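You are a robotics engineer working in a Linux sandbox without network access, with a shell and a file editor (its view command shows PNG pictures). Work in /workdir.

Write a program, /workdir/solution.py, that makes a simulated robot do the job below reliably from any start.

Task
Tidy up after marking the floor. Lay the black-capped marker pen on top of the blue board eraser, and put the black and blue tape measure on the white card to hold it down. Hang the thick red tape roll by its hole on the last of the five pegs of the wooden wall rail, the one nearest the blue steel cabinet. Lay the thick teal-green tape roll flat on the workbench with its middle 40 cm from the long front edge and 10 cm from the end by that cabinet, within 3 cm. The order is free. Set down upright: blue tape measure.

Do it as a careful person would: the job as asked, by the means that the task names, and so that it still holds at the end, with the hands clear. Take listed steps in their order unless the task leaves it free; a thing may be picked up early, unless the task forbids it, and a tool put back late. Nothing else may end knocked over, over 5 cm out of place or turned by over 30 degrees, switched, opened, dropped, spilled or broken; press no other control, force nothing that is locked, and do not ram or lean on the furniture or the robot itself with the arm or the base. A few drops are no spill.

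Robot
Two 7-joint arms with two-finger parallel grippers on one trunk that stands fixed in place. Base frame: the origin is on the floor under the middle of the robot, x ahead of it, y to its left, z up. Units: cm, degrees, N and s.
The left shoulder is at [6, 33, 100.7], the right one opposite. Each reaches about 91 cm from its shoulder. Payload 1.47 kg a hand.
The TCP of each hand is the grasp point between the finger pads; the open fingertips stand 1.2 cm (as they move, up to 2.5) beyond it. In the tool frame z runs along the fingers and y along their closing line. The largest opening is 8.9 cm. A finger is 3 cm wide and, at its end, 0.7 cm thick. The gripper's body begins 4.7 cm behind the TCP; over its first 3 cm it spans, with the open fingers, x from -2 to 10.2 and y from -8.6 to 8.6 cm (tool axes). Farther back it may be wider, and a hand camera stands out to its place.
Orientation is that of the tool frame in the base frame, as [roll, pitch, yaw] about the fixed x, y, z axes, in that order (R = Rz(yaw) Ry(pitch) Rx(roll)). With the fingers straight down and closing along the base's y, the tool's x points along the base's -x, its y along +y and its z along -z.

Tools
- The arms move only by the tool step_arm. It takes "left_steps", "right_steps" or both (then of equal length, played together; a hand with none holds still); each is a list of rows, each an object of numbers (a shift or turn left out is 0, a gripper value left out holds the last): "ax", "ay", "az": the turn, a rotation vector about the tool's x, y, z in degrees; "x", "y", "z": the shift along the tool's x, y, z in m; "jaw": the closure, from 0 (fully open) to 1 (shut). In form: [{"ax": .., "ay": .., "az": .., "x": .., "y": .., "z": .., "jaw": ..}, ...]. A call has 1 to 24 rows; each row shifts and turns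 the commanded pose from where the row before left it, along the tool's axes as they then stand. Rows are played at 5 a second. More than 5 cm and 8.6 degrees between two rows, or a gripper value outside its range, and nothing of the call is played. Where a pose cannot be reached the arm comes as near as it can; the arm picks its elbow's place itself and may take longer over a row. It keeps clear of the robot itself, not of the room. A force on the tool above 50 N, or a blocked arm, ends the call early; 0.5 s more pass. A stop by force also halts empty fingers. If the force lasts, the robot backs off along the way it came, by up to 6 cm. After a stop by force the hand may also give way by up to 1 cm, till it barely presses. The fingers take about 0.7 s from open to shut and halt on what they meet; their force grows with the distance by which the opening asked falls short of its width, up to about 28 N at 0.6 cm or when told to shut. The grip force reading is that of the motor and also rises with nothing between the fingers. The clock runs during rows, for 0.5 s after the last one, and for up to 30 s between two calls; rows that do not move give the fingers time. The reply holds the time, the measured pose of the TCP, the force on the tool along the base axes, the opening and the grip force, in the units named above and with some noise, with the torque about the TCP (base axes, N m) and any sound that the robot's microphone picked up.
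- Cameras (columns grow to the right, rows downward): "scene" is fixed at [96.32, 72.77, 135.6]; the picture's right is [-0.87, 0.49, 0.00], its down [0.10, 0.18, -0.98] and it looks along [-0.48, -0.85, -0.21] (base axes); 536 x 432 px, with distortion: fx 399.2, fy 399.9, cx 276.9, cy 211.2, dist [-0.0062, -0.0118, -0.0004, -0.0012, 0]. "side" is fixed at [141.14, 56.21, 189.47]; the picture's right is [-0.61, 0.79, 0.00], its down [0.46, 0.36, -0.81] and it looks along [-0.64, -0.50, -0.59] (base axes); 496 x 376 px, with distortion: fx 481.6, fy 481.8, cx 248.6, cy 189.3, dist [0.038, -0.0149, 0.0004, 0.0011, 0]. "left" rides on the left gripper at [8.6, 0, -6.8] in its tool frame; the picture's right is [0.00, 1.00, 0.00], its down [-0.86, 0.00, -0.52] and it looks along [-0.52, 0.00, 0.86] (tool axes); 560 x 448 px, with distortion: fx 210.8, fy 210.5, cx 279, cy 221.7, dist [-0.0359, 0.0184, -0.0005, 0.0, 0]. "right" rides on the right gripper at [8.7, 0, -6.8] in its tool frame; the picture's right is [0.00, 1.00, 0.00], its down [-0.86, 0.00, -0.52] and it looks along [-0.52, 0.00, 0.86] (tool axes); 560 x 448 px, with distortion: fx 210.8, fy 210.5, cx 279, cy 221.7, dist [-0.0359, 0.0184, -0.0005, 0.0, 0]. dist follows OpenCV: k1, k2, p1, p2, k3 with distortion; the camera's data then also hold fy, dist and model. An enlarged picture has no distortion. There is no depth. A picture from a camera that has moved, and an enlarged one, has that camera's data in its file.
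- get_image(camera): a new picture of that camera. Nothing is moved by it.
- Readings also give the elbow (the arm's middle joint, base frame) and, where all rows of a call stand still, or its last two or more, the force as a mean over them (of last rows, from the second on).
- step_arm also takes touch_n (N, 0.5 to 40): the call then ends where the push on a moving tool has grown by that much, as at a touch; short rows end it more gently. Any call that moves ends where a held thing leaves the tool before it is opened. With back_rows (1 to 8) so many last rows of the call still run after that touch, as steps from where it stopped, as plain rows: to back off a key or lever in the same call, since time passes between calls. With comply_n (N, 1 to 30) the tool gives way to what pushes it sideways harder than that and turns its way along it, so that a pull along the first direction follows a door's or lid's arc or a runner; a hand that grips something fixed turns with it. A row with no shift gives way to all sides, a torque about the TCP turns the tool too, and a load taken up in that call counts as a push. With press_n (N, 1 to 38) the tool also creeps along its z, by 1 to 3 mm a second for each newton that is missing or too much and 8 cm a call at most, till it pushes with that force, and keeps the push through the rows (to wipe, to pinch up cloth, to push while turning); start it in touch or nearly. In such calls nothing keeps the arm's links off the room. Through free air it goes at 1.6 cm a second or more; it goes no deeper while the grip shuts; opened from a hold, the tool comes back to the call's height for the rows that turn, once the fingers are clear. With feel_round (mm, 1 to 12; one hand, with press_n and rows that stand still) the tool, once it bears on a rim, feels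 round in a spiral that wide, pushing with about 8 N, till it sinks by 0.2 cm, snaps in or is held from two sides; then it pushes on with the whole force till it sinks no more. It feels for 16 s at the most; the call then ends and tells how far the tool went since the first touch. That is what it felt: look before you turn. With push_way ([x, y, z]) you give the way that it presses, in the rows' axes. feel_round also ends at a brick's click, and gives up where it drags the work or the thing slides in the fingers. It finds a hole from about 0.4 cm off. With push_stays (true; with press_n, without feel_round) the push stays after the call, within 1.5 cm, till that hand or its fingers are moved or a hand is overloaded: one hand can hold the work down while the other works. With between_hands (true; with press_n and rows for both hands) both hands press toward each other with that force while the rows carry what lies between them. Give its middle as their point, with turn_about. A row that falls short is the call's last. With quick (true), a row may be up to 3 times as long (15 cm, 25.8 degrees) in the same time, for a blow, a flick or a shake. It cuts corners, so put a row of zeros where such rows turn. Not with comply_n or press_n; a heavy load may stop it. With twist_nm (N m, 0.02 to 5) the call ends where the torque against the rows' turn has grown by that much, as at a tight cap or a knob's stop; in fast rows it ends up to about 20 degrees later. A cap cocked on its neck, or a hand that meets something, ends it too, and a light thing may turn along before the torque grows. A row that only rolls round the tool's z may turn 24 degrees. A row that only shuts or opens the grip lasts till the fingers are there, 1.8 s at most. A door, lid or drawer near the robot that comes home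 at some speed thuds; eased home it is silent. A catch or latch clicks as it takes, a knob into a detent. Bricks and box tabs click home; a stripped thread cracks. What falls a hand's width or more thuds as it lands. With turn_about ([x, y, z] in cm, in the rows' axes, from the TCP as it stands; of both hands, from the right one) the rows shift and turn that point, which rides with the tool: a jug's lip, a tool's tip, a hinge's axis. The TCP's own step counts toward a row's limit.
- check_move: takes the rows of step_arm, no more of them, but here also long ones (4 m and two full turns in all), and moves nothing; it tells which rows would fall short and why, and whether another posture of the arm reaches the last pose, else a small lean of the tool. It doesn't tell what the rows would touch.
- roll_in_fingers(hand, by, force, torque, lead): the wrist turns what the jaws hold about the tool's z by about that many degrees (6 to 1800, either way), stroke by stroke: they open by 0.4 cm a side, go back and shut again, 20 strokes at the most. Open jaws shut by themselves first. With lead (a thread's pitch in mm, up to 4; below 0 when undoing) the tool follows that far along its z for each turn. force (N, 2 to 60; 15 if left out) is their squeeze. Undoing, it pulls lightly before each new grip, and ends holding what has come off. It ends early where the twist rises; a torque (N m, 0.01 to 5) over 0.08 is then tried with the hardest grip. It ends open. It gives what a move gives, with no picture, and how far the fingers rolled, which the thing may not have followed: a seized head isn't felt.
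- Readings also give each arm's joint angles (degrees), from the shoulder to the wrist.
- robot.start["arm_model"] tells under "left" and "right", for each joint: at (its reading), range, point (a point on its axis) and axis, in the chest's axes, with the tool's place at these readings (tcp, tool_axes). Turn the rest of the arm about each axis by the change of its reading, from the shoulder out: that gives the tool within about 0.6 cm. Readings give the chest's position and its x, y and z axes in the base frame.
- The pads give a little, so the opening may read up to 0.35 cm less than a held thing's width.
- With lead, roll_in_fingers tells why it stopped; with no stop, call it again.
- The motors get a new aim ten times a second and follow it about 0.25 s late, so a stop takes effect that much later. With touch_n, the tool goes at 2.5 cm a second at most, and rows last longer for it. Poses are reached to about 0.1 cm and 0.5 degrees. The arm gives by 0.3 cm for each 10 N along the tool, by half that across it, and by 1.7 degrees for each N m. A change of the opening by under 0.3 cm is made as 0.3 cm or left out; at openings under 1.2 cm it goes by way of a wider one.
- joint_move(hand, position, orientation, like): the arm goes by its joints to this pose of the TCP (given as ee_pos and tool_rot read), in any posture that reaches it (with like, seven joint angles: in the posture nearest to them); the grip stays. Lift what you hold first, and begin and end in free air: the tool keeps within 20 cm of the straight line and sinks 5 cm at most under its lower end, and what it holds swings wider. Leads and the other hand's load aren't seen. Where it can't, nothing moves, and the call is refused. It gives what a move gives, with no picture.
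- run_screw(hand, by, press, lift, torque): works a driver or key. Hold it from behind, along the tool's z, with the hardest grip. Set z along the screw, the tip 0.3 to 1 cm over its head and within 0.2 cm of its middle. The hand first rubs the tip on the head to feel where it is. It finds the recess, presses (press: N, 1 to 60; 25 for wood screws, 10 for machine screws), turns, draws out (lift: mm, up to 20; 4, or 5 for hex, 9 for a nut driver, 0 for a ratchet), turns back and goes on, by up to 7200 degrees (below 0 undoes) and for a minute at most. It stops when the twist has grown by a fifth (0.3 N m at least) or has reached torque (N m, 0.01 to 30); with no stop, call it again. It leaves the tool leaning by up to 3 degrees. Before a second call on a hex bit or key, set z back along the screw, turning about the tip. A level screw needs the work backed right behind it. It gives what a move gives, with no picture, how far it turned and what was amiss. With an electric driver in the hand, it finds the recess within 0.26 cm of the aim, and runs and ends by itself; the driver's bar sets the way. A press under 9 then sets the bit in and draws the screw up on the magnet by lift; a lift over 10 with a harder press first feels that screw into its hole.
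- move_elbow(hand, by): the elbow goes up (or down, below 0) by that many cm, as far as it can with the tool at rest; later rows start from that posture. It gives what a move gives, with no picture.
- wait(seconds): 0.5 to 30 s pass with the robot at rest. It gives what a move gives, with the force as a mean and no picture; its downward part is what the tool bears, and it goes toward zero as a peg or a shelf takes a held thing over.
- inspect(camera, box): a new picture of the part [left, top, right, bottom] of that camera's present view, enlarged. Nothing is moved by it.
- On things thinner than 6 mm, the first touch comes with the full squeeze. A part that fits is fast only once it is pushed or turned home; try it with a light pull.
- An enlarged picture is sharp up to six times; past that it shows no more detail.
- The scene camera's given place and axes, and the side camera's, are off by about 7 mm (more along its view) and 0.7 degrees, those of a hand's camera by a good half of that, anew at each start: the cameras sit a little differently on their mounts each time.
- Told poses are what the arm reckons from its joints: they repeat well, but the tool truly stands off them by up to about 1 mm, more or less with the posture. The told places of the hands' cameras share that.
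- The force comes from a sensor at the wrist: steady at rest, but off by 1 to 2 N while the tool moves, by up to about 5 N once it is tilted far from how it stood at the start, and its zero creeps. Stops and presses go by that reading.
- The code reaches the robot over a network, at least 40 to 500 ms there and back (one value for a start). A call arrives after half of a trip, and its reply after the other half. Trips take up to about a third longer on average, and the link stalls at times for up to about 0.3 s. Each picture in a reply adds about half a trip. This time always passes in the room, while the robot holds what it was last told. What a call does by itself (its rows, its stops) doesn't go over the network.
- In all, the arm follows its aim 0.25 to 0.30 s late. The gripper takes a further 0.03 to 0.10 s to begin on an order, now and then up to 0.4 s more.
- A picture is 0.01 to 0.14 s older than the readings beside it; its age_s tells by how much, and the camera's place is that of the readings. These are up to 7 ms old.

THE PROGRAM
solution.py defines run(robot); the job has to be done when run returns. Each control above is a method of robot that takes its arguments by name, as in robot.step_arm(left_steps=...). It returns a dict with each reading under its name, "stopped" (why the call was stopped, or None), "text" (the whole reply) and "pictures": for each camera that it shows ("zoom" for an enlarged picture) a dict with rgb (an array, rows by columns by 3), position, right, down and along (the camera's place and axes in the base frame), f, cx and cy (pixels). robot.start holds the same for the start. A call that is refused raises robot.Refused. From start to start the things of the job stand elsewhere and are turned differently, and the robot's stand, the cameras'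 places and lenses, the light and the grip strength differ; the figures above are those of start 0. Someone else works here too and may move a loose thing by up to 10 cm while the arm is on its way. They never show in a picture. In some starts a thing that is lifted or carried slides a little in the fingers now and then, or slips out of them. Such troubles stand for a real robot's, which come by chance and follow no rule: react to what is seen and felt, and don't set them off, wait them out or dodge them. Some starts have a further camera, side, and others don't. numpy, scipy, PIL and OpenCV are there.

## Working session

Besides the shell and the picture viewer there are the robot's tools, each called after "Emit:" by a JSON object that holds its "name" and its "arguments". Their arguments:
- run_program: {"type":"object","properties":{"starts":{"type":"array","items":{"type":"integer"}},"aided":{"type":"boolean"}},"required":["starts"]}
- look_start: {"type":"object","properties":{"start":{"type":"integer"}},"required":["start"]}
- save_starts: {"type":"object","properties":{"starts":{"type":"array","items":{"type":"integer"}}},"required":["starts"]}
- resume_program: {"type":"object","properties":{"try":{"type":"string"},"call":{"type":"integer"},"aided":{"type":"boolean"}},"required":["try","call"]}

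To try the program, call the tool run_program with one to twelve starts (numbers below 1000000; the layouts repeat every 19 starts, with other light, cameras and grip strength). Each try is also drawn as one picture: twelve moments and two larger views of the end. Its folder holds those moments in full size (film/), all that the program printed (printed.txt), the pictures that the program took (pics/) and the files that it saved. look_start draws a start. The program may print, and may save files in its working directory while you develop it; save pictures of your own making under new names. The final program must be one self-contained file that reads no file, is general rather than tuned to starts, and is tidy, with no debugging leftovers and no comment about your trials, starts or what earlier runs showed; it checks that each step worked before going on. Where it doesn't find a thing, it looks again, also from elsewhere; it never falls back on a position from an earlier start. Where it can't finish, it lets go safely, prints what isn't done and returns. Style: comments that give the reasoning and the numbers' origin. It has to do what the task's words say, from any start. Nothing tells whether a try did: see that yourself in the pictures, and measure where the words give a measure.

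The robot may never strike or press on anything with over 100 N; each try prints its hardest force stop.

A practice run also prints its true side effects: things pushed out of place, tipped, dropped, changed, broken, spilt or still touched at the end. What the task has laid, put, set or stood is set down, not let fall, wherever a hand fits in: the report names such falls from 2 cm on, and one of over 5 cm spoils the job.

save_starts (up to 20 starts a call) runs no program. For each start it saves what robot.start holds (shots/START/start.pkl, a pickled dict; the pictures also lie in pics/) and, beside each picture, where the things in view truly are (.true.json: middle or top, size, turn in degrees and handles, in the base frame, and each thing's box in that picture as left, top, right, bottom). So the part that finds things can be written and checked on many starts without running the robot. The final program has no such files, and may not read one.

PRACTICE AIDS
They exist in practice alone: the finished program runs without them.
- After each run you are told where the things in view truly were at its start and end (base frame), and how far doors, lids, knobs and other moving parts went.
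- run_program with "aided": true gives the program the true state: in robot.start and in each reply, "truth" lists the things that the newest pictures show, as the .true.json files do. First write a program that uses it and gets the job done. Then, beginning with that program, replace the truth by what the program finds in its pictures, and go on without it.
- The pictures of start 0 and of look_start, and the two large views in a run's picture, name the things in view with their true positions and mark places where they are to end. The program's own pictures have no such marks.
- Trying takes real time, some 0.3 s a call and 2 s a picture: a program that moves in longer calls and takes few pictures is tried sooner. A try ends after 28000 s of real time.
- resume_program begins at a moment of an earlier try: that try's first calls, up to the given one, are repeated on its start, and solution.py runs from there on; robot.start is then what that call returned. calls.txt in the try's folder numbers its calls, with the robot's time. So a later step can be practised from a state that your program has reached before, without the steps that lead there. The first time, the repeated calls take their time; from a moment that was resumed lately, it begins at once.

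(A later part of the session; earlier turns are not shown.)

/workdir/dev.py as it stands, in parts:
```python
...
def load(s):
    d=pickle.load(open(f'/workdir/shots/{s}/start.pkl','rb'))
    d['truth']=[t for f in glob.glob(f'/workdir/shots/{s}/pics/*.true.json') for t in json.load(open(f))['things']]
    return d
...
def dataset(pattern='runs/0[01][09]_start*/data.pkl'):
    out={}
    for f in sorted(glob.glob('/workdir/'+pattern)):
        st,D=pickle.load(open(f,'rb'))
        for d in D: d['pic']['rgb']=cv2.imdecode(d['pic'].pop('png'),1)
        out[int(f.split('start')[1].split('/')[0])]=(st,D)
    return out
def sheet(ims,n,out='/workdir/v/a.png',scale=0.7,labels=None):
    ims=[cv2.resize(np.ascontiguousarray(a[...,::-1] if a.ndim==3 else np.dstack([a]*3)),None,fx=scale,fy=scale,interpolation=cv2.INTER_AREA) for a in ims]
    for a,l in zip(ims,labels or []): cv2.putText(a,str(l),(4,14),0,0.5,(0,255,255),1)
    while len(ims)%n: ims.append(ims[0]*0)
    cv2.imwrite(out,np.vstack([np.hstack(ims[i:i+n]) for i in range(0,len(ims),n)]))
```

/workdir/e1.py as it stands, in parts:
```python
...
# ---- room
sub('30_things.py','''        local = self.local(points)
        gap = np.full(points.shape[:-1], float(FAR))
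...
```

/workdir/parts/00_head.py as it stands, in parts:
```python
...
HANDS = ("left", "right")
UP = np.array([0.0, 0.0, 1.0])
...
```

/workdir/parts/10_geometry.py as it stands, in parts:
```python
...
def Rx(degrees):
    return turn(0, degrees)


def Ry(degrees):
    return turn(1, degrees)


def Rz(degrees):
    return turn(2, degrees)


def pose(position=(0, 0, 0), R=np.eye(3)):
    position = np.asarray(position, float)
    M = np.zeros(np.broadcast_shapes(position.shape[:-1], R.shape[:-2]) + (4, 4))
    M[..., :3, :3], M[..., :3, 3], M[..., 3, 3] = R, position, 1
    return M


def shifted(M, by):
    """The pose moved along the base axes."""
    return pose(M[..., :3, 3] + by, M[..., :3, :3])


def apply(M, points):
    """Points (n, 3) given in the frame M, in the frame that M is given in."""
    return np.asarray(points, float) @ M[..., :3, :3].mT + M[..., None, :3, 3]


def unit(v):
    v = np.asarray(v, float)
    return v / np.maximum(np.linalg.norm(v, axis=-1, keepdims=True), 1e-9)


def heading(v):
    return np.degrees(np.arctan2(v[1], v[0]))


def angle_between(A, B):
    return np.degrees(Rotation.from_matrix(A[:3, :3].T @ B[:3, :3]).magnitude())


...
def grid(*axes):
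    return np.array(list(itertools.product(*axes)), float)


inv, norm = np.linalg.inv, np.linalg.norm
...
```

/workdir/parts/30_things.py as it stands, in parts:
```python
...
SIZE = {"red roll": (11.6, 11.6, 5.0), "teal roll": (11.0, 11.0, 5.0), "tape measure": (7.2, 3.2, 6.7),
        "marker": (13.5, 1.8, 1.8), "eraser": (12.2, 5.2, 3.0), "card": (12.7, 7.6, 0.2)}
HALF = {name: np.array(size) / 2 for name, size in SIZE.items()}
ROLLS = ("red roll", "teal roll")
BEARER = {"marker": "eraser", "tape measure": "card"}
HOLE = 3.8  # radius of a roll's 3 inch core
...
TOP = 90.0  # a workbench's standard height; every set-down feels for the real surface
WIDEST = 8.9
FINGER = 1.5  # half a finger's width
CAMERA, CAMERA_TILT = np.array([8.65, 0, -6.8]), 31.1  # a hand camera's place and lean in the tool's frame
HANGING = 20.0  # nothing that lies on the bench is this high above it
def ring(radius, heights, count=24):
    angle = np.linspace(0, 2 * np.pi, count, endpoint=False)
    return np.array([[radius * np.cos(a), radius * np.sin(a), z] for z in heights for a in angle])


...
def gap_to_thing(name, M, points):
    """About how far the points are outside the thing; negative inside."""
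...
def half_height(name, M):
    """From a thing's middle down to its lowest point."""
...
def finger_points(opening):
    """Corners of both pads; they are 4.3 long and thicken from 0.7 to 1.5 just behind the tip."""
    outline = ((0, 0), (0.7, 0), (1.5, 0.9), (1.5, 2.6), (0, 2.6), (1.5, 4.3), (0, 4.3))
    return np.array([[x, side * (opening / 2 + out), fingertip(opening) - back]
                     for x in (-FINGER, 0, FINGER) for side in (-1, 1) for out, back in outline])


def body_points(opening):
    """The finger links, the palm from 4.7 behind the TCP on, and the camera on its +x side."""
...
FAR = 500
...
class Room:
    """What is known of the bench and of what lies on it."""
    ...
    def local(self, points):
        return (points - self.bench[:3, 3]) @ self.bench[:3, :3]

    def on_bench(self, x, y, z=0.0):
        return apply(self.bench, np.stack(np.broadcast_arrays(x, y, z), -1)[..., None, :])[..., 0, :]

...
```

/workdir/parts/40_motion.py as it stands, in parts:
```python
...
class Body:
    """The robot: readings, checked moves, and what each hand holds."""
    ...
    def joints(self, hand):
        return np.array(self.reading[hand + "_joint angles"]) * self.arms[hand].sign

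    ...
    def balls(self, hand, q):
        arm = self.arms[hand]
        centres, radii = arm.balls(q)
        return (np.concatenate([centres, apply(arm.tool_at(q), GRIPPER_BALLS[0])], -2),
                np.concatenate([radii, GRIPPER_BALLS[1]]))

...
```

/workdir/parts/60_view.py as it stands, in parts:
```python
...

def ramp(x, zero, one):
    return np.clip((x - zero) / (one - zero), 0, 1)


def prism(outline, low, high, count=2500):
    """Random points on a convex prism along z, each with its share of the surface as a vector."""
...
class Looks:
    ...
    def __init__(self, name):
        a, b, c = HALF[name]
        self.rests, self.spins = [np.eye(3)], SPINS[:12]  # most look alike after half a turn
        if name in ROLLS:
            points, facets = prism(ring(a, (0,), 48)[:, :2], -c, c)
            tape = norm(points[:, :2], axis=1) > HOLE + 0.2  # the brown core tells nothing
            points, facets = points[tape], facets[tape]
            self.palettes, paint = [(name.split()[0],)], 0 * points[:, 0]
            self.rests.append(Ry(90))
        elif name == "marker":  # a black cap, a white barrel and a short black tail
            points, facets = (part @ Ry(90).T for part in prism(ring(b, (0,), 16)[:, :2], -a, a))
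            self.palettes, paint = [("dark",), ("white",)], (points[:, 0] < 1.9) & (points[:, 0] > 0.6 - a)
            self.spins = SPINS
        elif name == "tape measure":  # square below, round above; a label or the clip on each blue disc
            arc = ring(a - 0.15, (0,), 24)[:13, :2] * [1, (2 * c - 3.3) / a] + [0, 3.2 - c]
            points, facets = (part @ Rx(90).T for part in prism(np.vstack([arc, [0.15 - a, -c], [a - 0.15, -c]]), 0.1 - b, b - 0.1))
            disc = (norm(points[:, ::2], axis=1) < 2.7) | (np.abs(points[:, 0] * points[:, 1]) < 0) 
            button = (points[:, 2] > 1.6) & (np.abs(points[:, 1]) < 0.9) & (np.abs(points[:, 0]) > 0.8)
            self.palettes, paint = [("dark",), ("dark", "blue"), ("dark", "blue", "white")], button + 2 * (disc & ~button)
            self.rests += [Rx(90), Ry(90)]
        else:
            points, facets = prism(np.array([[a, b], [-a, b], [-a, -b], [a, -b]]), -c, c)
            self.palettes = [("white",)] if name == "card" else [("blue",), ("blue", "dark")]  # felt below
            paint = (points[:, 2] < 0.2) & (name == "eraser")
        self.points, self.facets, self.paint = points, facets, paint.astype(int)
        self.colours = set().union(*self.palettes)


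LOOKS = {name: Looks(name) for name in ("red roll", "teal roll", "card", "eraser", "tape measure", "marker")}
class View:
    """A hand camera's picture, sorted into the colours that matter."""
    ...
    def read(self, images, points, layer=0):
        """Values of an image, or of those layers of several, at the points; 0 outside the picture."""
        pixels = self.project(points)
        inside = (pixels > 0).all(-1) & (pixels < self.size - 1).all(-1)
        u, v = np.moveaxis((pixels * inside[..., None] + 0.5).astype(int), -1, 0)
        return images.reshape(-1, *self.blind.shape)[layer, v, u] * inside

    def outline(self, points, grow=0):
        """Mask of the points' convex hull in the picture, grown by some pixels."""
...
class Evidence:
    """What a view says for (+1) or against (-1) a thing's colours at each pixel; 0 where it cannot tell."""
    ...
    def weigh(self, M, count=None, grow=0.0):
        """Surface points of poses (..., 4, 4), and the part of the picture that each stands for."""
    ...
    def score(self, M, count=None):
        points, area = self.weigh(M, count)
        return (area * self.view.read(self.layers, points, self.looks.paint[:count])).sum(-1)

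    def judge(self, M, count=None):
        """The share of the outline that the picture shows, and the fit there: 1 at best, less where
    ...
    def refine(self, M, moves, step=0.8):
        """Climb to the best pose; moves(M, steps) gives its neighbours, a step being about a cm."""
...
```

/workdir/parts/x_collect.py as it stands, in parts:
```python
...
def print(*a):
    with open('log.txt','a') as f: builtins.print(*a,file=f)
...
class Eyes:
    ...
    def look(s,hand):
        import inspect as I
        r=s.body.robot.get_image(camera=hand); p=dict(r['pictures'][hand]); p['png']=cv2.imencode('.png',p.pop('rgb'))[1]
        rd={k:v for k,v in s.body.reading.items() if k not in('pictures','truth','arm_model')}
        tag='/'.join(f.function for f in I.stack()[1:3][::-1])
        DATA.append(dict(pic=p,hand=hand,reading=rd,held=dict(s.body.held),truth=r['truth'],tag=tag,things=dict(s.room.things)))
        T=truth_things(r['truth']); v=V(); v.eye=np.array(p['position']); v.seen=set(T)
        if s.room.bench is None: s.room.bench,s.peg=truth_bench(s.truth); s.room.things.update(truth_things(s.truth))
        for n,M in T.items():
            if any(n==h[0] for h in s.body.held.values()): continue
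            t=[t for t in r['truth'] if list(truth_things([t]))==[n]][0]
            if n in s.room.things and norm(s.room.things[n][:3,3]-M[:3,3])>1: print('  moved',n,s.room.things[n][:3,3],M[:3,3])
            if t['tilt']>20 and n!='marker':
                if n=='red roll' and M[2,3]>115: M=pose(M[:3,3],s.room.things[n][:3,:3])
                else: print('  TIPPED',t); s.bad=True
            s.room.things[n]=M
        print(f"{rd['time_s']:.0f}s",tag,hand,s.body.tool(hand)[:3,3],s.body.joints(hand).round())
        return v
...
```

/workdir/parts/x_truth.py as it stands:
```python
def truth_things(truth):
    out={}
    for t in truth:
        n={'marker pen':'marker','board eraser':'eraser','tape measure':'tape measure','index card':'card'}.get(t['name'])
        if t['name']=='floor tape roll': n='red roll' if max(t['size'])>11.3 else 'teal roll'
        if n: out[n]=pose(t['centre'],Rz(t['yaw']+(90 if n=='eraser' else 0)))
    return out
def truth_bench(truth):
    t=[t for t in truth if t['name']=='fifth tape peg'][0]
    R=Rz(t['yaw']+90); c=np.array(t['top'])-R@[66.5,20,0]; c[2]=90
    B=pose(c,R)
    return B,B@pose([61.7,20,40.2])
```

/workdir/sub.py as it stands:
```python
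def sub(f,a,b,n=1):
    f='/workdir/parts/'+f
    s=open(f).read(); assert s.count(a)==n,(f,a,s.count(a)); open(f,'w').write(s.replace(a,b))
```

View /workdir/v/a.png

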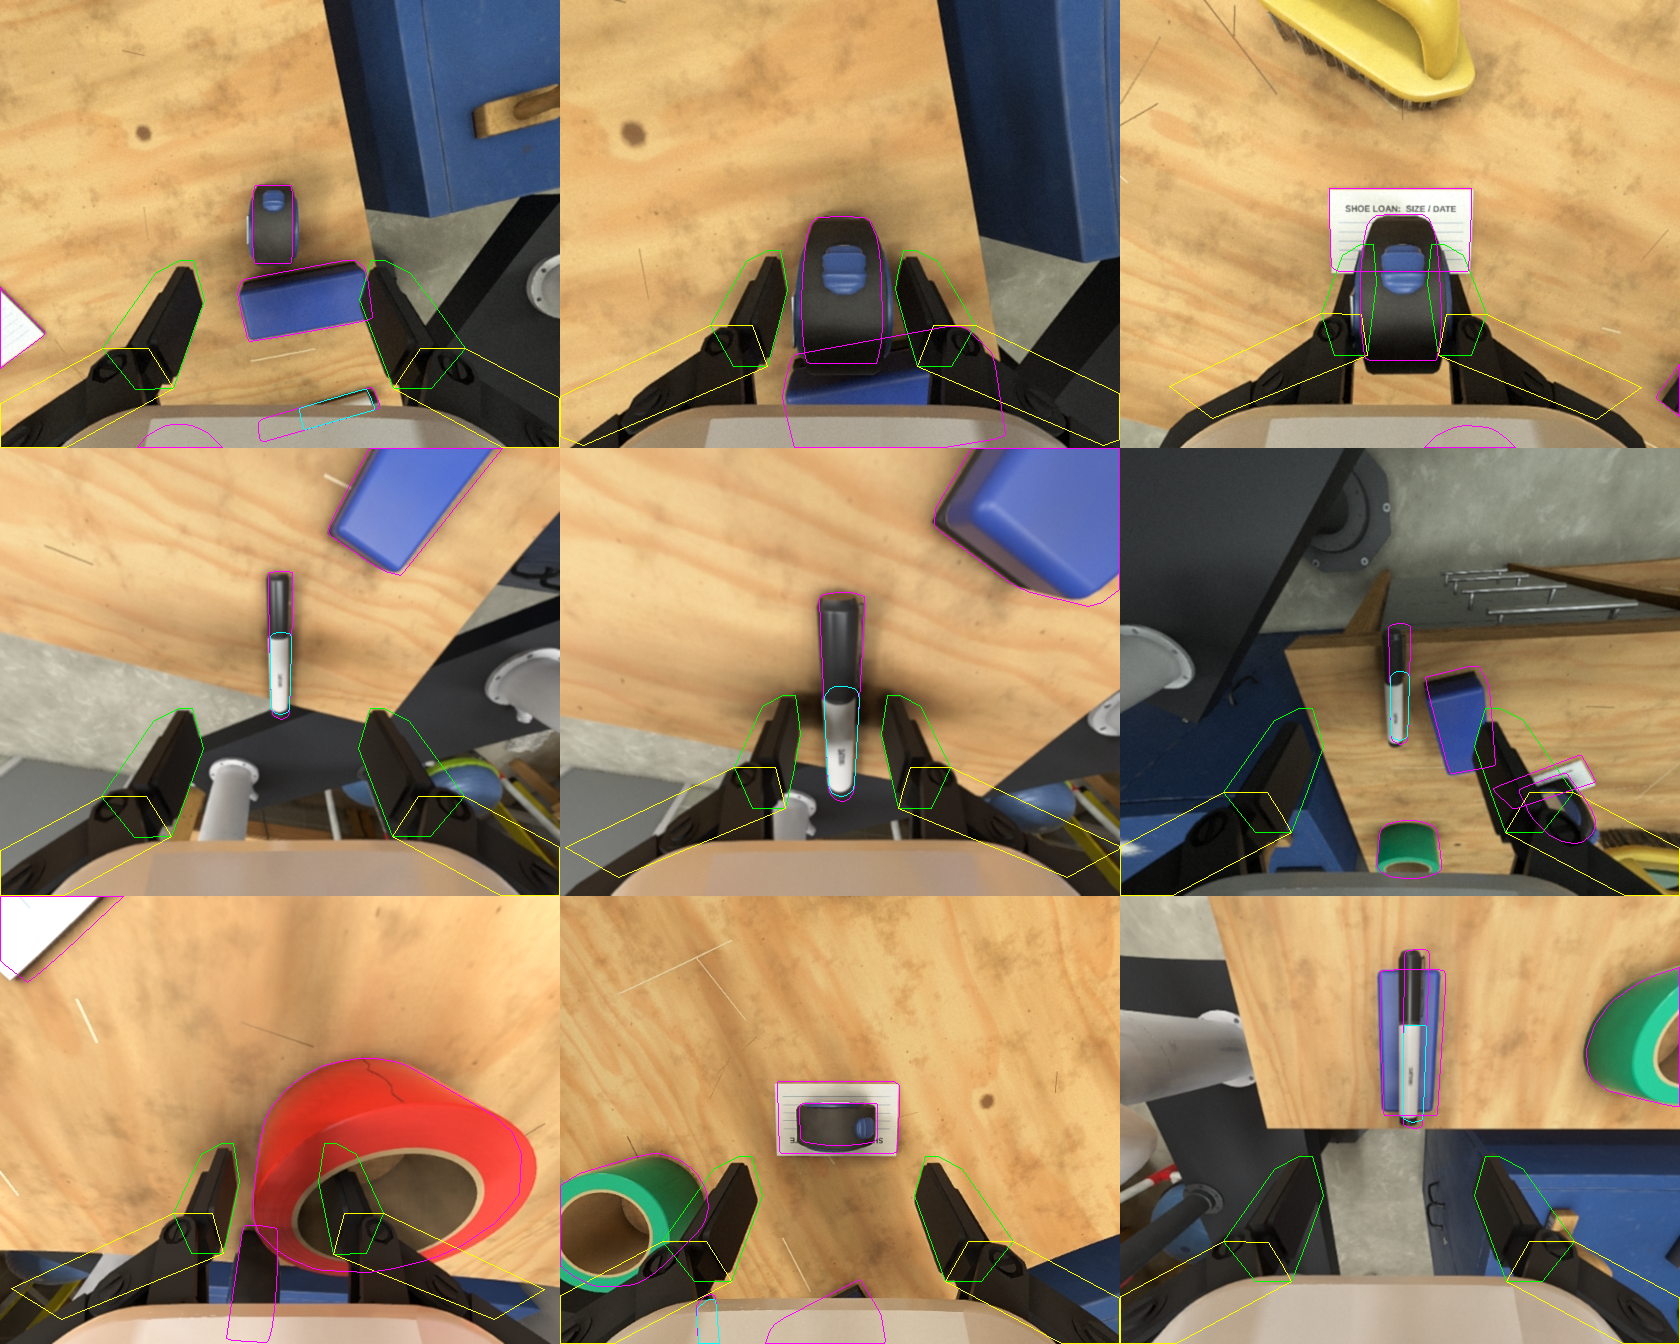

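```bash
cd /workdir && cat > e3.py <<'E'
from sub import sub
sub('60_view.py','''(points[:, 0] < 1.9) & (points[:, 0] > 0.6 - a)''','''(points[:, 0] < 1.4) & (points[:, 0] > 0.5 - a)''')
sub('60_view.py','''            arc = ring(a - 0.15, (0,), 24)[:13, :2] * [1, (2 * c - 3.3) / a] + [0, 3.2 - c]
            points, facets = (part @ Rx(90).T for part in prism(np.vstack([arc, [0.15 - a, -c], [a - 0.15, -c]]), 0.1 - b, b - 0.1))
            disc = (norm(points[:, ::2], axis=1) < 2.7) | (np.abs(points[:, 0] * points[:, 1]) < 0) 
''','''            profile = np.vstack([ring(1, (0,))[:13, :2] * [a, c], [-a, -c], [a, -c]])
            points, facets = (part @ Rx(90).T for part in prism(profile, -b, b))
            disc = norm(points[:, ::2], axis=1) < 2.8
''')
E
python e3.py; cat > parts/70_eyes.py <<'E'
# ---------------------------------------------------------------------------------------------
# Finding the bench, the things and the peg
# ---------------------------------------------------------------------------------------------

CELLS = np.mgrid[0:BENCH_DEPTH, 0:110].astype(float) + 0.5  # the bench's near part, in square cm


class Eyes:
    """Takes pictures and keeps the room up to date with them."""

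    def __init__(self, body):
        self.body, self.room = body, body.room
        self.range = {}  # from how far each thing's present pose was measured
        self.bare, self.covered = np.zeros((2, *CELLS.shape[1:]), bool)

    def picture(self, hand):
        """A view with the robot's own parts blanked out."""
        view = View(self.body.robot.get_image(camera=hand)["pictures"][hand])
        tool, opening = self.body.tool(hand), self.body.opening(hand)
        view.blind[BRACKET_ROW:] = True
        pads, links = finger_points(opening), body_points(opening)[:12]
        for side in (-1, 1):
            pad = pads[pads[:, 1] * side > 0]
            roots = np.vstack([pad[pad[:, 2] < pad[:, 2].min() + 0.1], links[links[:, 1] * side > 0], [2, 2 * side, -4.7]])
            view.blind |= view.outline(apply(tool, pad), 5) | view.outline(apply(tool, roots), 8)
        for arm in HANDS:
            centres, radii = self.body.balls(arm, self.body.joints(arm))
            for centre, radius in zip(centres[:8 if arm == hand else None], radii):
                view.blind |= view.outline(centre + radius * BALL)
        return view

    def look(self, hand):
        view = self.picture(hand)
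        if self.room.bench is None:
            self.find_bench(view)
        if self.room.bench is not None:
            self.find_things(view, hand)
        return view

    def find_bench(self, view):
        """The corner is where two straight rims of the wood meet, with the blue cabinet beyond one."""
        cell = 0.4
        x, y = np.mgrid[-10:140:cell, -80:130:cell]
        plane = np.dstack([x, y, TOP + 0 * x])
        known = ndimage.binary_erosion(view.read(~view.blind, plane), iterations=3)
        wood, blue = (view.read(view.colour[colour] * ~view.blind, plane) for colour in ("wood", "blue"))
        labels, count = ndimage.label(ndimage.binary_opening(wood > 0.5, iterations=2))
        if not count:
            return
        top = ndimage.binary_fill_holes(labels == np.bincount(labels.ravel())[1:].argmax() + 1)
        rim = top & ~ndimage.binary_erosion(top) & known
        inward = unit(np.dstack(np.gradient(ndimage.gaussian_filter(top * 1.0, 3)))[rim])
        rims = plane[rim][:, :2] - 0.4 * cell * inward

        def longest_rim(way):
            """The points of the longest straight rim that has the wood on this side of it."""
            facing = rims[inward @ way > 0.9]
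            across = np.sort(facing @ way)
            support = np.searchsorted(across, across + 1.2) - np.arange(len(across))
            return facing[np.abs(facing @ way - across[support.argmax()] - 0.6) < 0.8] if len(across) else facing

        best = (0,)
        for yaw in np.arange(-100, 100, 0.5):
            R = Rz(yaw)
            front, end = longest_rim(R[:2, 0]), longest_rim(R[:2, 1])
            if min(len(front), len(end)) * cell > 15 and len(front) * len(end) > best[0]:
                corner = R @ [np.mean(front @ R[:2, 0]), np.mean(end @ R[:2, 1]), TOP]
                u, v, _ = np.moveaxis((plane[::5, ::5] - corner) @ R, -1, 0)
                beyond = (u > 30) & (u < BENCH_DEPTH) & (v < -5) & (v > -30) & known[::5, ::5]
                if beyond.sum() > 20 and blue[::5, ::5][beyond].mean() > 0.4:
                    best = (len(front) * len(end), yaw, corner, front, end)
        if best[0]:
            _, yaw, corner, front, end = best

            def misses(guess):
                R = Rz(guess[2])[:2, :2]
                return np.concatenate([(front - guess[:2]) @ R[:, 0], (end - guess[:2]) @ R[:, 1]])

            x, y, yaw = least_squares(misses, [*corner[:2], yaw], loss="soft_l1", f_scale=0.3).x
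            self.room.bench = pose([x, y, TOP], Rz(yaw))

    def find_things(self, view, hand):
        room, held = self.room, self.body.held.get(hand, (None,))[0]
        rim = room.on_bench(*np.array([[0.7, y] for y in range(1, 200, 4)] + [[x, 0.7] for x in range(1, BENCH_DEPTH, 2)]
                                      + [[BENCH_DEPTH - 1, y] for y in range(1, 200, 4)]).T)
        # Off the bench the floor, the cabinet and the robot have the same colours as the things.
        rays = view.rays()
        hits = room.local(view.eye + rays * ((TOP - view.eye[2]) / np.minimum(rays[..., 2:], -1e-3)))
        off_bench = (hits[..., 0] < 0.5) | (hits[..., 0] > BENCH_DEPTH - 1) | (hits[..., 1] < 0.5) | (hits[..., 1] > 200)
        outlines = {}

        def trace(name, M):
            outlines[name] = view.outline(apply(M, LOOKS[name].points[:400] * (1 + 0.3 / HALF[name])), 2)

        def evidence(name):
            hiders = {other: mask for other, mask in outlines.items()
                      if other == held != name or other not in (name, "card", BEARER.get(name))}
            return Evidence(view, name, hiders, off_bench)

        if held in ROLLS:
            self.refit_held(hand, evidence(held))
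        if held:
            trace(held, self.body.tool(hand) @ self.body.held[hand][1])
        for name, M in room.things.items():
            trace(name, M)
        for name in (name for name in LOOKS if name != held):
            self.update(name, evidence(name))
            outlines.pop(name, None)
            if name in room.things:
                trace(name, room.things[name])
        self.map_clutter(view, outlines.values())

    def update(self, name, evidence):
        """Confirm or correct the thing's pose, search for it if it is not there, or forget it."""
        things, view, old = self.room.things, evidence.view, self.room.things.get(name)
        found = None
        if old is not None:
            shown, fit = evidence.judge(old)
            if shown < 0.25:
                return
            found = self.settle(evidence, [old], 0.25)
        if found is None:
            found = self.settle(evidence, self.candidates(evidence), 0.4)
        if found is None:
            if old is not None and fit < -0.1:
                del things[name]
            return
        view.seen.add(name)
        shown = evidence.judge(found)[0]
        doubt = norm(found[:3, 3] - view.eye) / shown
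        if old is None or doubt < 1.3 * self.range.get(name, FAR) or norm(found[:3, 3] - old[:3, 3]) > 1.5:
            things[name], self.range[name] = found, doubt

    def settle(self, evidence, guesses, least_shown):
        """The best of the guesses once refined, if the picture bears it out."""
        def slide(M, steps):
            spin = steps[:, 2] * 10 * (evidence.name not in ROLLS or abs(M[2, 2]) < 0.9)
            return pose(M[:3, 3] + steps * [1, 1, 0], Rz(spin) @ M[:3, :3])

        def swing(M, steps):
            return shifted(M, steps)

        best, best_fit = None, GOOD_FIT
        for guess in guesses:
            M = evidence.refine(guess, swing if guess[2, 3] > TOP + HANGING else slide)
            shown, fit = evidence.judge(M)
            if shown > least_shown and fit > best_fit:
                best, best_fit = M, fit
        return best

    def candidates(self, evidence):
        """The few most promising poses, from a coarse sweep over the bench and the thing's bearer."""
        name, looks, room = evidence.name, evidence.looks, self.room
        spots = room.on_bench(*grid(np.arange(0.5, BENCH_DEPTH - 2, 1.0), np.arange(0.5, 90, 1.0)).T)
        if name == "marker" and "eraser" in room.things:
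            spots[gap_to_thing("eraser", room.things["eraser"], spots + UP) < 0, 2] += SIZE["eraser"][2]
        guesses = []
        for rest in looks.rests:
            flat_roll = name in ROLLS and rest[2, 2] > 0.9
            middles = spots + half_height(name, pose(R=rest)) * UP
            probes = middles[:, None] + (ring(HOLE + 1, (2,), 6) @ rest.T if name in ROLLS else np.zeros((1, 3)))
            middles = middles[evidence.view.read(evidence.own, probes).max(-1) > 0.3]
            guesses.append(pose(middles[:, None], Rz(looks.spins[:1 if flat_roll else None]) @ rest).reshape(-1, 4, 4))
        guesses = np.concatenate(guesses)
        for count, keep in ((60, 1500), (300, 200)):
            if len(guesses):
                shown, fit = np.concatenate([evidence.judge(part, count) for part in np.array_split(guesses, len(guesses) // 3000 + 1)], 1)
                merit = fit * np.minimum(shown, 0.7)
                guesses = guesses[[i for i in np.argsort(-merit)[:keep] if merit[i] > 0.05]]
        chosen = []
        for M in guesses:
            if len(chosen) < 5 and all(norm(M[:3, 3] - other[:3, 3]) > 2.5 or angle_between(M, other) > 40 for other in chosen):
                chosen.append(M)
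        return chosen

    def refit_held(self, hand, evidence):
        """Between flat pads a thing can only slide along them and turn about their closing line."""
        name, in_hand, opening = self.body.held[hand]
        tool = self.body.tool(hand)

        def creep(M, steps):
            return tool @ pose(steps * [1, 0, 1], Ry(8 * steps[:, 1])) @ inv(tool) @ M

        M = evidence.refine(tool @ in_hand, creep, 0.4)
        if evidence.judge(M)[1] > GOOD_FIT:
            self.body.held[hand] = (name, inv(tool) @ M, opening)

    def map_clutter(self, view, outlines):
        """Whatever has only ever been seen to cover the wood, and is none of the job's things."""
        cells = self.room.on_bench(*CELLS)
        clear = ~view.blind
        for mask in outlines:
            clear &= ~mask
        wood = view.read(view.colour["wood"], cells)
        clear = view.read(clear, cells)
        self.bare |= clear & (wood > 0.6)
        self.covered |= clear & (wood < 0.3)
        for name, M in self.room.things.items():
            self.covered &= gap_to_thing(name, M, cells + (M[2, 3] - TOP) * UP) > 2
        self.room.clutter = CELLS[:, ndimage.binary_opening(self.covered & ~self.bare, np.ones((3, 3)))].T

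    def find_peg(self, views):
        """The peg nearest the rail's end: a grey rod with an upturned tip, seen against the wood."""


E
python - <<'E'
from sub import sub
sub('30_things.py','''WIDEST = 8.9
''','''BENCH_DEPTH = 75
WIDEST = 8.9
''')
sub('60_view.py','''def ramp(x, zero, one):''','''BRACKET_ROW = 355  # from here down the picture may show the camera's own bracket
GOOD_FIT = 0.45
BALL = unit(grid(*[(-1, 0, 1)] * 3))


def ramp(x, zero, one):''')
E
cat > t8.py <<'E'
import sys
exec(open('dev.py').read())
class FR:
    def __init__(s,st): s.start=st
    def get_image(s,camera): return {'pictures':{camera:s.d['pic']}}
def err(n,M,T):
    e=M[:3,3]-T[:3,3]; a=(heading(M[:3,0])-heading(T[:3,0])+90)%180-90
    return e,(0 if n in ROLLS else a)
def overlay(v,im,things):
    im=im.copy(); im[v.blind]//=2
    for n,M in things.items():
        m=v.outline(apply(M,LOOKS[n].points)).astype(np.uint8); cv2.drawContours(im,cv2.findContours(m,0,1)[0],-1,(255,0,255) if n in v.seen else (0,255,255),1)
    return im
def replay(s,st,D,show=(),verbose=True):
    room=Room(); fr=FR(st); body=Body(fr,room); eyes=Eyes(body); B,P=truth_bench(st['truth']); ims=[]; stats=[]; TT=truth_things(st['truth'])
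    for k,d in enumerate(D):
        fr.d=d; body.reading=d['reading']; prev=dict(body.held); body.held=dict(d['held']); h=d['hand']
        for hh,x in body.held.items(): room.things.pop(x[0],None)
        for hh,x in prev.items():
            if hh not in body.held: room.things[x[0]]=d['things'][x[0]]; eyes.range.pop(x[0],None)
        if k==1: room.bench=None
        t=time.time(); v=eyes.look(h); t=time.time()-t; TT.update(truth_things(d['truth']))
        if k<2:
            L=None if room.bench is None else inv(B)@room.bench
            if verbose or L is None or abs(L[:2,3]).max()>0.8: print(s,k,'bench',None if L is None else (L[:2,3].round(2).tolist(),round(heading(L[:3,0]),2)),'found',len(room.things),f'{t:.1f}s')
        o=[]
        for n in LOOKS:
            if n in room.things and n in TT:
                e,a=err(n,room.things[n],TT[n]); stats.append((n,d['tag'],k,norm(e),abs(a),n in v.seen))
                if norm(e)>1.0 or abs(a)>8 or (room.things[n][2,2]<.9 and TT[n][2,3]<110): o.append(f"{n} e={e} a={a:.0f} up={room.things[n][2,2]:.0f} {'seen' if n in v.seen else ''}")
            elif k>0 and not any(x[0]==n for x in body.held.values()): o.append(n+' MISSING')
        for hh,x in body.held.items():
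            if x[0] in ROLLS:
                e=(body.tool(hh)@x[1])[:3,3]-TT[x[0]][:3,3]
                if verbose or norm(e)>0.7: o.append(f'held {x[0]} e={e} tilt {angle_between(x[1],d["held"][hh][1]):.0f}')
        if o: print(s,k,d['tag'],*o,f'{t:.1f}s',sep=' | ')
        if k in show: ims.append(overlay(v,d['pic']['rgb'],room.things))
    return ims,stats,eyes
if __name__=='__main__':
    S=dataset(); A=[]
    for s in ([int(a) for a in sys.argv[1:]] or S):
        t=time.time(); ims,stats,eyes=replay(s,*S[s]); A+=stats; print('   ',s,'clutter',len(eyes.room.clutter),eyes.room.clutter[eyes.room.clutter[:,1]<48].tolist()[:6],round(time.time()-t))
    for n in LOOKS:
        x=np.array([a[3:5] for a in A if a[0]==n and a[5]]); print(n,len(x),np.percentile(x,(50,90,100),axis=0).T.round(2).tolist())
E
python t8.py 7 11 12 26
```

```text
7 0 bench ([-0.61, 0.05], np.float64(0.02)) found 5 2.2s
7 | 0 | look_down/look | marker e=[-0.7  0.8  0. ] a=0 up=1 seen | 2.2s
7 1 bench None found 5 0.1s
7 | 1 | look_down/look | tape measure MISSING | marker e=[-0.7  0.8  0. ] a=0 up=1  | 0.1s
7 | 2 | look_down/look | tape measure MISSING | marker e=[-0.7  0.8  0. ] a=0 up=1  | 0.1s
7 | 3 | look_at_wall/look | tape measure MISSING | marker e=[-0.7  0.8  0. ] a=0 up=1  | 0.1s
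7 | 4 | look_at_wall/look | tape measure MISSING | marker e=[-0.7  0.8  0. ] a=0 up=1  | 0.1s
7 | 5 | move/take | tape measure MISSING | marker e=[-0.7  0.8  0. ] a=0 up=1  | 0.1s
7 | 6 | move/take | tape measure MISSING | marker e=[-0.7  0.8  0. ] a=0 up=1  | 0.1s
7 | 7 | move/hang | tape measure MISSING | marker e=[-0.7  0.8  0. ] a=0 up=1  | held red roll e=[ 0.   0.1 -0. ] tilt 0 | 0.1s
7 | 8 | move/hang | tape measure MISSING | marker e=[-0.7  0.8  0. ] a=0 up=1  | 0.1s
7 | 9 | move/take | tape measure MISSING | marker e=[-0.7  0.8  0. ] a=0 up=1  | 0.1s
7 | 10 | move/take | tape measure MISSING | marker e=[-0.7  0.8  0. ] a=0 up=1  | 0.1s
7 | 11 | move/put | marker e=[-0.7  0.8  0. ] a=0 up=1  | 0.1s
7 | 12 | move/put | marker e=[-0.7  0.8  0. ] a=0 up=1  | 0.1s
7 | 13 | move/take | marker e=[-0.7  0.8  0. ] a=0 up=1  | 0.1s
7 | 14 | move/take | marker e=[-0.7  0.8  0. ] a=0 up=1  | 0.1s
7 | 15 | move/put | marker e=[-0.7  0.8  0. ] a=0 up=1  | held teal roll e=[ 0. -0.  0.] tilt 0 | 0.1s
7 | 16 | move/put | marker e=[-0.7  0.8  0. ] a=0 up=1  | 0.1s
7 | 17 | move/take | marker e=[-0.7  0.8  0. ] a=0 up=1  | 0.1s
7 | 18 | move/take | marker e=[-0.7  0.8  0. ] a=0 up=1  | 0.1s
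    7 clutter 708 [[36.5, 0.5], [36.5, 1.5], [36.5, 2.5], [37.5, 0.5], [37.5, 1.5], [37.5, 2.5]] 5
11 0 bench ([-0.25, -0.14], np.float64(-0.4)) found 5 1.9s
11 | 0 | look_down/look | tape measure e=[-0.9  1.5  0.3] a=-2 up=0 seen | 1.9s
11 1 bench None found 5 0.1s
11 | 1 | look_down/look | tape measure e=[-0.9  1.5  0.3] a=-2 up=0  | marker MISSING | 0.1s
11 | 2 | look_at_wall/look | tape measure e=[-0.9  1.5  0.3] a=-2 up=0  | marker MISSING | 0.1s
11 | 3 | look_at_wall/look | tape measure e=[-0.9  1.5  0.3] a=-2 up=0  | marker MISSING | 0.1s
11 | 4 | look_at_wall/look | tape measure e=[-0.9  1.5  0.3] a=-2 up=0  | marker MISSING | 0.1s
11 | 5 | move/take | tape measure e=[-0.9  1.5  0.3] a=-2 up=0  | marker MISSING | 0.1s
11 | 6 | move/take | tape measure e=[-0.9  1.5  0.3] a=-2 up=0  | marker MISSING | 0.1s
11 | 7 | move/hang | tape measure e=[-0.9  1.5  0.3] a=-2 up=0  | marker MISSING | held red roll e=[-0.  -0.1  0.3] tilt 0 | 0.1s
11 | 8 | move/hang | tape measure e=[-0.9  1.5  0.3] a=-2 up=0  | marker MISSING | 0.1s
11 | 9 | move/take | tape measure e=[-0.9  1.5  0.3] a=-2 up=0  | marker MISSING | 0.1s
11 | 10 | move/take | tape measure e=[-0.9  1.5  0.3] a=-2 up=0  | marker MISSING | 0.1s
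11 | 11 | move/put | marker MISSING | 0.1s
11 | 12 | move/put | marker MISSING | 0.1s
11 | 13 | move/take | marker MISSING | 0.1s
11 | 14 | move/take | marker MISSING | 0.1s
11 | 15 | move/put | marker MISSING | held teal roll e=[-0.   0.  -0.2] tilt 0 | 0.1s
11 | 16 | move/put | marker MISSING | 0.1s
11 | 17 | move/take | marker MISSING | 0.1s
11 | 18 | move/take | marker MISSING | 0.1s
    11 clutter 730 [[40.5, 47.5], [41.5, 46.5], [41.5, 47.5], [42.5, 46.5], [42.5, 47.5], [43.5, 46.5]] 3
12 0 bench None found 0 0.1s
12 1 bench None found 0 0.1s
12 | 1 | look_down/look | red roll MISSING | teal roll MISSING | card MISSING | eraser MISSING | tape measure MISSING | marker MISSING | 0.1s
12 | 2 | look_at_wall/look | red roll MISSING | teal roll MISSING | card MISSING | eraser MISSING | tape measure MISSING | marker MISSING | 0.1s
12 | 3 | look_at_wall/look | red roll MISSING | teal roll MISSING | card MISSING | eraser MISSING | tape measure MISSING | marker MISSING | 0.1s
12 | 4 | look_at_wall/look | red roll MISSING | teal roll MISSING | card MISSING | eraser MISSING | tape measure MISSING | marker MISSING | 0.1s
12 | 5 | move/take | red roll MISSING | teal roll MISSING | card MISSING | eraser MISSING | tape measure MISSING | marker MISSING | 0.1s
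12 | 6 | move/take | red roll MISSING | teal roll MISSING | card MISSING | eraser MISSING | tape measure MISSING | marker MISSING | 0.1s
12 | 7 | move/hang | teal roll MISSING | card MISSING | eraser MISSING | tape measure MISSING | marker MISSING | held red roll e=[-0.6  0.  -0.1] tilt 0 | 0.1s
12 | 8 | move/hang | teal roll MISSING | card MISSING | eraser MISSING | tape measure MISSING | marker MISSING | 0.1s
12 | 9 | move/take | teal roll MISSING | card MISSING | eraser MISSING | tape measure MISSING | marker MISSING | 0.1s
12 | 10 | move/take | teal roll MISSING | card MISSING | eraser MISSING | tape measure MISSING | marker MISSING | 0.1s
12 | 11 | move/put | teal roll MISSING | card MISSING | eraser MISSING | marker MISSING | 0.1s
12 | 12 | move/put | teal roll MISSING | card MISSING | eraser MISSING | marker MISSING | 0.1s
12 | 13 | move/take | teal roll MISSING | card MISSING | eraser MISSING | marker MISSING | 0.1s
12 | 14 | move/take | teal roll MISSING | card MISSING | eraser MISSING | marker MISSING | 0.1s
12 | 15 | move/put | card MISSING | eraser MISSING | marker MISSING | held teal roll e=[-0.   0.   0.6] tilt 0 | 0.1s
12 | 16 | move/put | card MISSING | eraser MISSING | marker MISSING | 0.1s
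12 | 17 | move/take | card MISSING | eraser MISSING | marker MISSING | 0.1s
12 | 18 | move/take | card MISSING | eraser MISSING | marker MISSING | 0.1s
12 | 19 | move/put | card MISSING | eraser MISSING | 0.1s
12 | 20 | move/put | card MISSING | eraser MISSING | 0.1s
12 | 21 | look_down/look | card MISSING | eraser MISSING | 0.1s
12 | 22 | look_at_wall/look | card MISSING | eraser MISSING | 0.1s
    12 clutter 0 [] 2
26 0 bench ([0.3, 0.58], np.float64(0.06)) found 6 2.2s
26 | 0 | look_down/look | tape measure e=[0.5 0.1 0. ] a=-9 up=1 seen | 2.2s
26 1 bench ([0.88, 0.57], np.float64(0.1)) found 6 0.2s
26 | 1 | look_down/look | tape measure e=[0.5 0.1 0. ] a=-9 up=1  | 0.2s
26 | 2 | look_at_wall/look | tape measure e=[0.5 0.1 0. ] a=-9 up=1  | 0.0s
26 | 3 | look_at_wall/look | tape measure e=[0.5 0.1 0. ] a=-9 up=1  | 0.0s
26 | 4 | look_at_wall/look | tape measure e=[0.5 0.1 0. ] a=-9 up=1  | 0.1s
26 | 5 | move/take | teal roll e=[-0.8  1.   0. ] a=0 up=1 seen | tape measure e=[0.5 0.1 0. ] a=-9 up=1  | 0.2s
26 | 6 | move/take | teal roll e=[-0.8  1.   0. ] a=0 up=1  | tape measure e=[0.5 0.1 0. ] a=-9 up=1  | 0.1s
26 | 7 | move/hang | teal roll e=[-0.8  1.   0. ] a=0 up=1  | tape measure e=[0.5 0.1 0. ] a=-9 up=1  | held red roll e=[-0.5 -0.1 -0.1] tilt 1 | 0.1s
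26 | 8 | move/hang | teal roll e=[-0.8  1.   0. ] a=0 up=1  | tape measure e=[0.5 0.1 0. ] a=-9 up=1  | 0.1s
26 | 9 | move/take | teal roll e=[-0.8  1.   0. ] a=0 up=1  | 0.1s
26 | 10 | move/take | teal roll e=[-0.8  1.   0. ] a=0 up=1  | tape measure e=[-1.2 -0.2  0. ] a=-5 up=1 seen | 0.1s
26 | 11 | move/put | teal roll e=[-0.4  1.2  0. ] a=0 up=1 seen | eraser e=[-0.9  0.6  0. ] a=1 up=1 seen | 0.2s
26 | 13 | move/take | eraser e=[-0.7 -0.8  0. ] a=1 up=1 seen | marker e=[-1.1 -0.6  0. ] a=-1 up=1 seen | 0.2s
26 | 14 | move/take | eraser e=[-0.7 -0.8  0. ] a=1 up=1 seen | marker e=[-1.1 -0.6  0. ] a=-1 up=1  | 0.4s
26 | 15 | move/put | eraser e=[-0.7 -0.8  0. ] a=1 up=1  | marker e=[-1.1 -0.6  0. ] a=-1 up=1  | held teal roll e=[-0.3 -0.3  0.3] tilt 0 | 0.1s
26 | 16 | move/put | eraser e=[-0.7 -0.8  0. ] a=1 up=1  | marker MISSING | 0.1s
26 | 18 | move/take | marker e=[ 0.2 -1.1  0. ] a=0 up=1 seen | 0.1s
26 | 21 | look_down/look | tape measure MISSING | 1.0s
26 | 22 | look_at_wall/look | tape measure MISSING | 0.1s
    26 clutter 601 [] 7
red roll 9 [[0.57, 0.78, 0.8], [0.0, 0.0, 0.0]]
teal roll 9 [[0.65, 1.22, 1.23], [0.0, 0.0, 0.0]]
card 10 [[0.6, 0.92, 0.92], [0.0, 1.0, 1.0]]
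eraser 13 [[0.74, 1.0, 1.08], [0.0, 1.0, 2.0]]
tape measure 4 [[1.01, 1.61, 1.76], [3.5, 7.8, 9.0]]
marker 8 [[0.72, 1.17, 1.27], [0.25, 1.0, 1.0]]
```

```bash
cd /workdir && cat > t9.py <<'E'
exec(open('t8.py').read().split("if __name__")[0])
from scipy.optimize import minimize
S=dataset(); out={}
for s,(st,D) in S.items():
  for h in HANDS:
    items=[]; room=Room(); fr=FR(st); body=Body(fr,room); eyes=Eyes(body); B,P=truth_bench(st['truth']); room.bench=B
    for k,d in enumerate(D):
        if d['hand']!=h or d['held']: continue
        fr.d=d; body.reading=d['reading']; v=eyes.picture(h); T=truth_things(d['truth']); v.e0,v.a0=v.eye.copy(),v.axes.copy()
        rays=v.rays(); hits=room.local(v.eye+rays*((TOP-v.eye[2])/np.minimum(rays[...,2:],-1e-3))); off=(hits[...,0]<.5)|(hits[...,1]<.5)|(hits[...,0]>74)
        O={n:v.outline(apply(M,LOOKS[n].points[:400]),5) for n,M in T.items()}
        for n,M in T.items():
            if M[2,3]>110 or n=='tape measure': continue
            e=Evidence(v,n,{o:m for o,m in O.items() if o not in(n,'card',BEARER.get(n))},off); sh,f=e.judge(M)
            if sh>0.55 and f>0: items.append((v,e,M,e.weigh(M)[1].sum())); e.own=None
    if len(items)<8: continue
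    def f(x):
        tot=0
        for v,e,M,w in items:
            v.eye=v.e0+x[:3]@v.a0; v.axes=Rotation.from_rotvec(np.radians(x[3:])).as_matrix()@v.a0; tot+=e.score(M,1200)/w*2500/1200
        return -tot/len(items)
    r=minimize(f,np.zeros(6),method='Nelder-Mead',options=dict(initial_simplex=np.vstack([np.zeros(6),0.4*np.eye(6)]),maxfev=500))
    out[s,h]=r.x; print(s,h,len(items),r.x.round(2).tolist(),round(f(0*r.x),2),round(r.fun,2))
pickle.dump(out,open('camerr.pkl','wb'))
E
python t9.py
```

```text
12 left 21 [0.11, -0.41, 0.02, -0.19, 0.27, 0.27] -0.65 -0.78
7 right 16 [0.05, -0.18, 0.31, 0.14, 0.08, 0.06] -0.68 -0.72
11 left 8 [-0.03, -0.12, 0.18, 0.12, 0.08, 0.27] -0.72 -0.74
11 right 16 [-0.01, 0.09, -0.02, 0.16, -0.03, 0.06] -0.7 -0.72
13 left 23 [0.16, -0.37, -0.66, 0.38, 0.03, 0.02] -0.6 -0.7
14 left 15 [0.24, 0.41, -0.26, 0.16, 0.18, -0.08] -0.57 -0.7
14 right 11 [0.19, -0.15, -0.5, -0.23, -0.02, 0.67] -0.55 -0.69
16 left 15 [0.51, -0.21, -0.11, 0.16, 0.08, 0.13] -0.66 -0.79
24 right 11 [0.04, -0.15, 0.11, -0.12, 0.09, 0.2] -0.89 -0.95
26 right 16 [0.41, -0.46, 0.3, -0.06, -0.09, 0.07] -0.6 -0.83
27 right 11 [-0.19, -0.01, -0.23, 0.24, 0.19, 0.1] -0.68 -0.77
3 left 8 [0.42, -0.01, -0.07, -0.01, 0.01, 0.0] -0.71 -0.79
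34 right 14 [0.21, -0.31, 0.07, -0.3, 0.21, 0.14] -0.57 -0.68
36 left 14 [0.01, -0.43, -0.52, 0.01, 0.15, 0.42] -0.71 -0.85
37 left 11 [0.22, -0.3, -0.84, -0.51, 0.69, -0.13] -0.5 -0.72
```

```bash
cd /workdir && cat > t10.py <<'E'
exec(open('t8.py').read().split("if __name__")[0])
S=dataset(); C=pickle.load(open('camerr.pkl','rb')); ims=[]; lab=[]; out={}
for (s,h),x in C.items():
    st,D=S[s]; room=Room(); fr=FR(st); body=Body(fr,room); dark=None; seq=[]
    for k,d in enumerate(D):
        body.reading=d['reading']
        if d['hand']!=h or body.opening(h)<8.7: continue
        v=View(d['pic']); g=d['pic']['rgb'].max(2).astype(np.float32); g=cv2.GaussianBlur(g,(0,0),.8)
        M=body.tool(h); eye=(v.eye-M[:3,3])@M[:3,:3]; ax=v.axes@M[:3,:3]
        seq.append((d['pic']['rgb'],v.colour['dark'],d['tag'],body.opening(h)))
        dark=v.colour['dark'] if dark is None else np.minimum(dark,v.colour['dark'])
    v.eye,v.axes=eye,ax; v.colour=None; out[s,h]=(v.__dict__,seq,x)
    if len(ims)<8: ims.append((dark[230:400,70:490]*255).astype(np.uint8)); lab.append(f'{s} {h} {len(seq)}')
    if s in(7,12): print(eye.round(2).tolist(),ax.round(3).tolist(),v.focal,v.middle,[q[3] for q in seq])
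pickle.dump(out,open('fing.pkl','wb'))
a=S[24][1][9]['pic']['rgb'][230:400,70:490]; b=S[36][1][20]['pic']['rgb'][230:400,70:490]
sheet(ims[:4]+[(255*(x/255)**.5).astype(np.uint8) for x in(a,b)],2,scale=2,labels=lab)
E
python t10.py
```

```text
[8.55, -0.15, -6.69] [[0.0, 1.0, -0.0], [-0.856, 0.0, -0.517], [-0.517, 0.0, 0.856]] [210.8 210.5] [279.  221.7] [8.88, 8.88, 8.88, 8.88, 8.88, 8.88, 8.88, 8.88, 8.85, 8.85, 8.88, 8.88, 8.88, 8.88, 8.88]
[8.7, 0.03, -6.97] [[-0.001, 1.0, 0.0], [-0.856, -0.001, -0.517], [-0.517, -0.001, 0.856]] [210.8 210.5] [279.  221.7] [8.87, 8.87, 8.87, 8.87, 8.87, 8.83, 8.83, 8.87, 8.87, 8.87, 8.87, 8.87]
```

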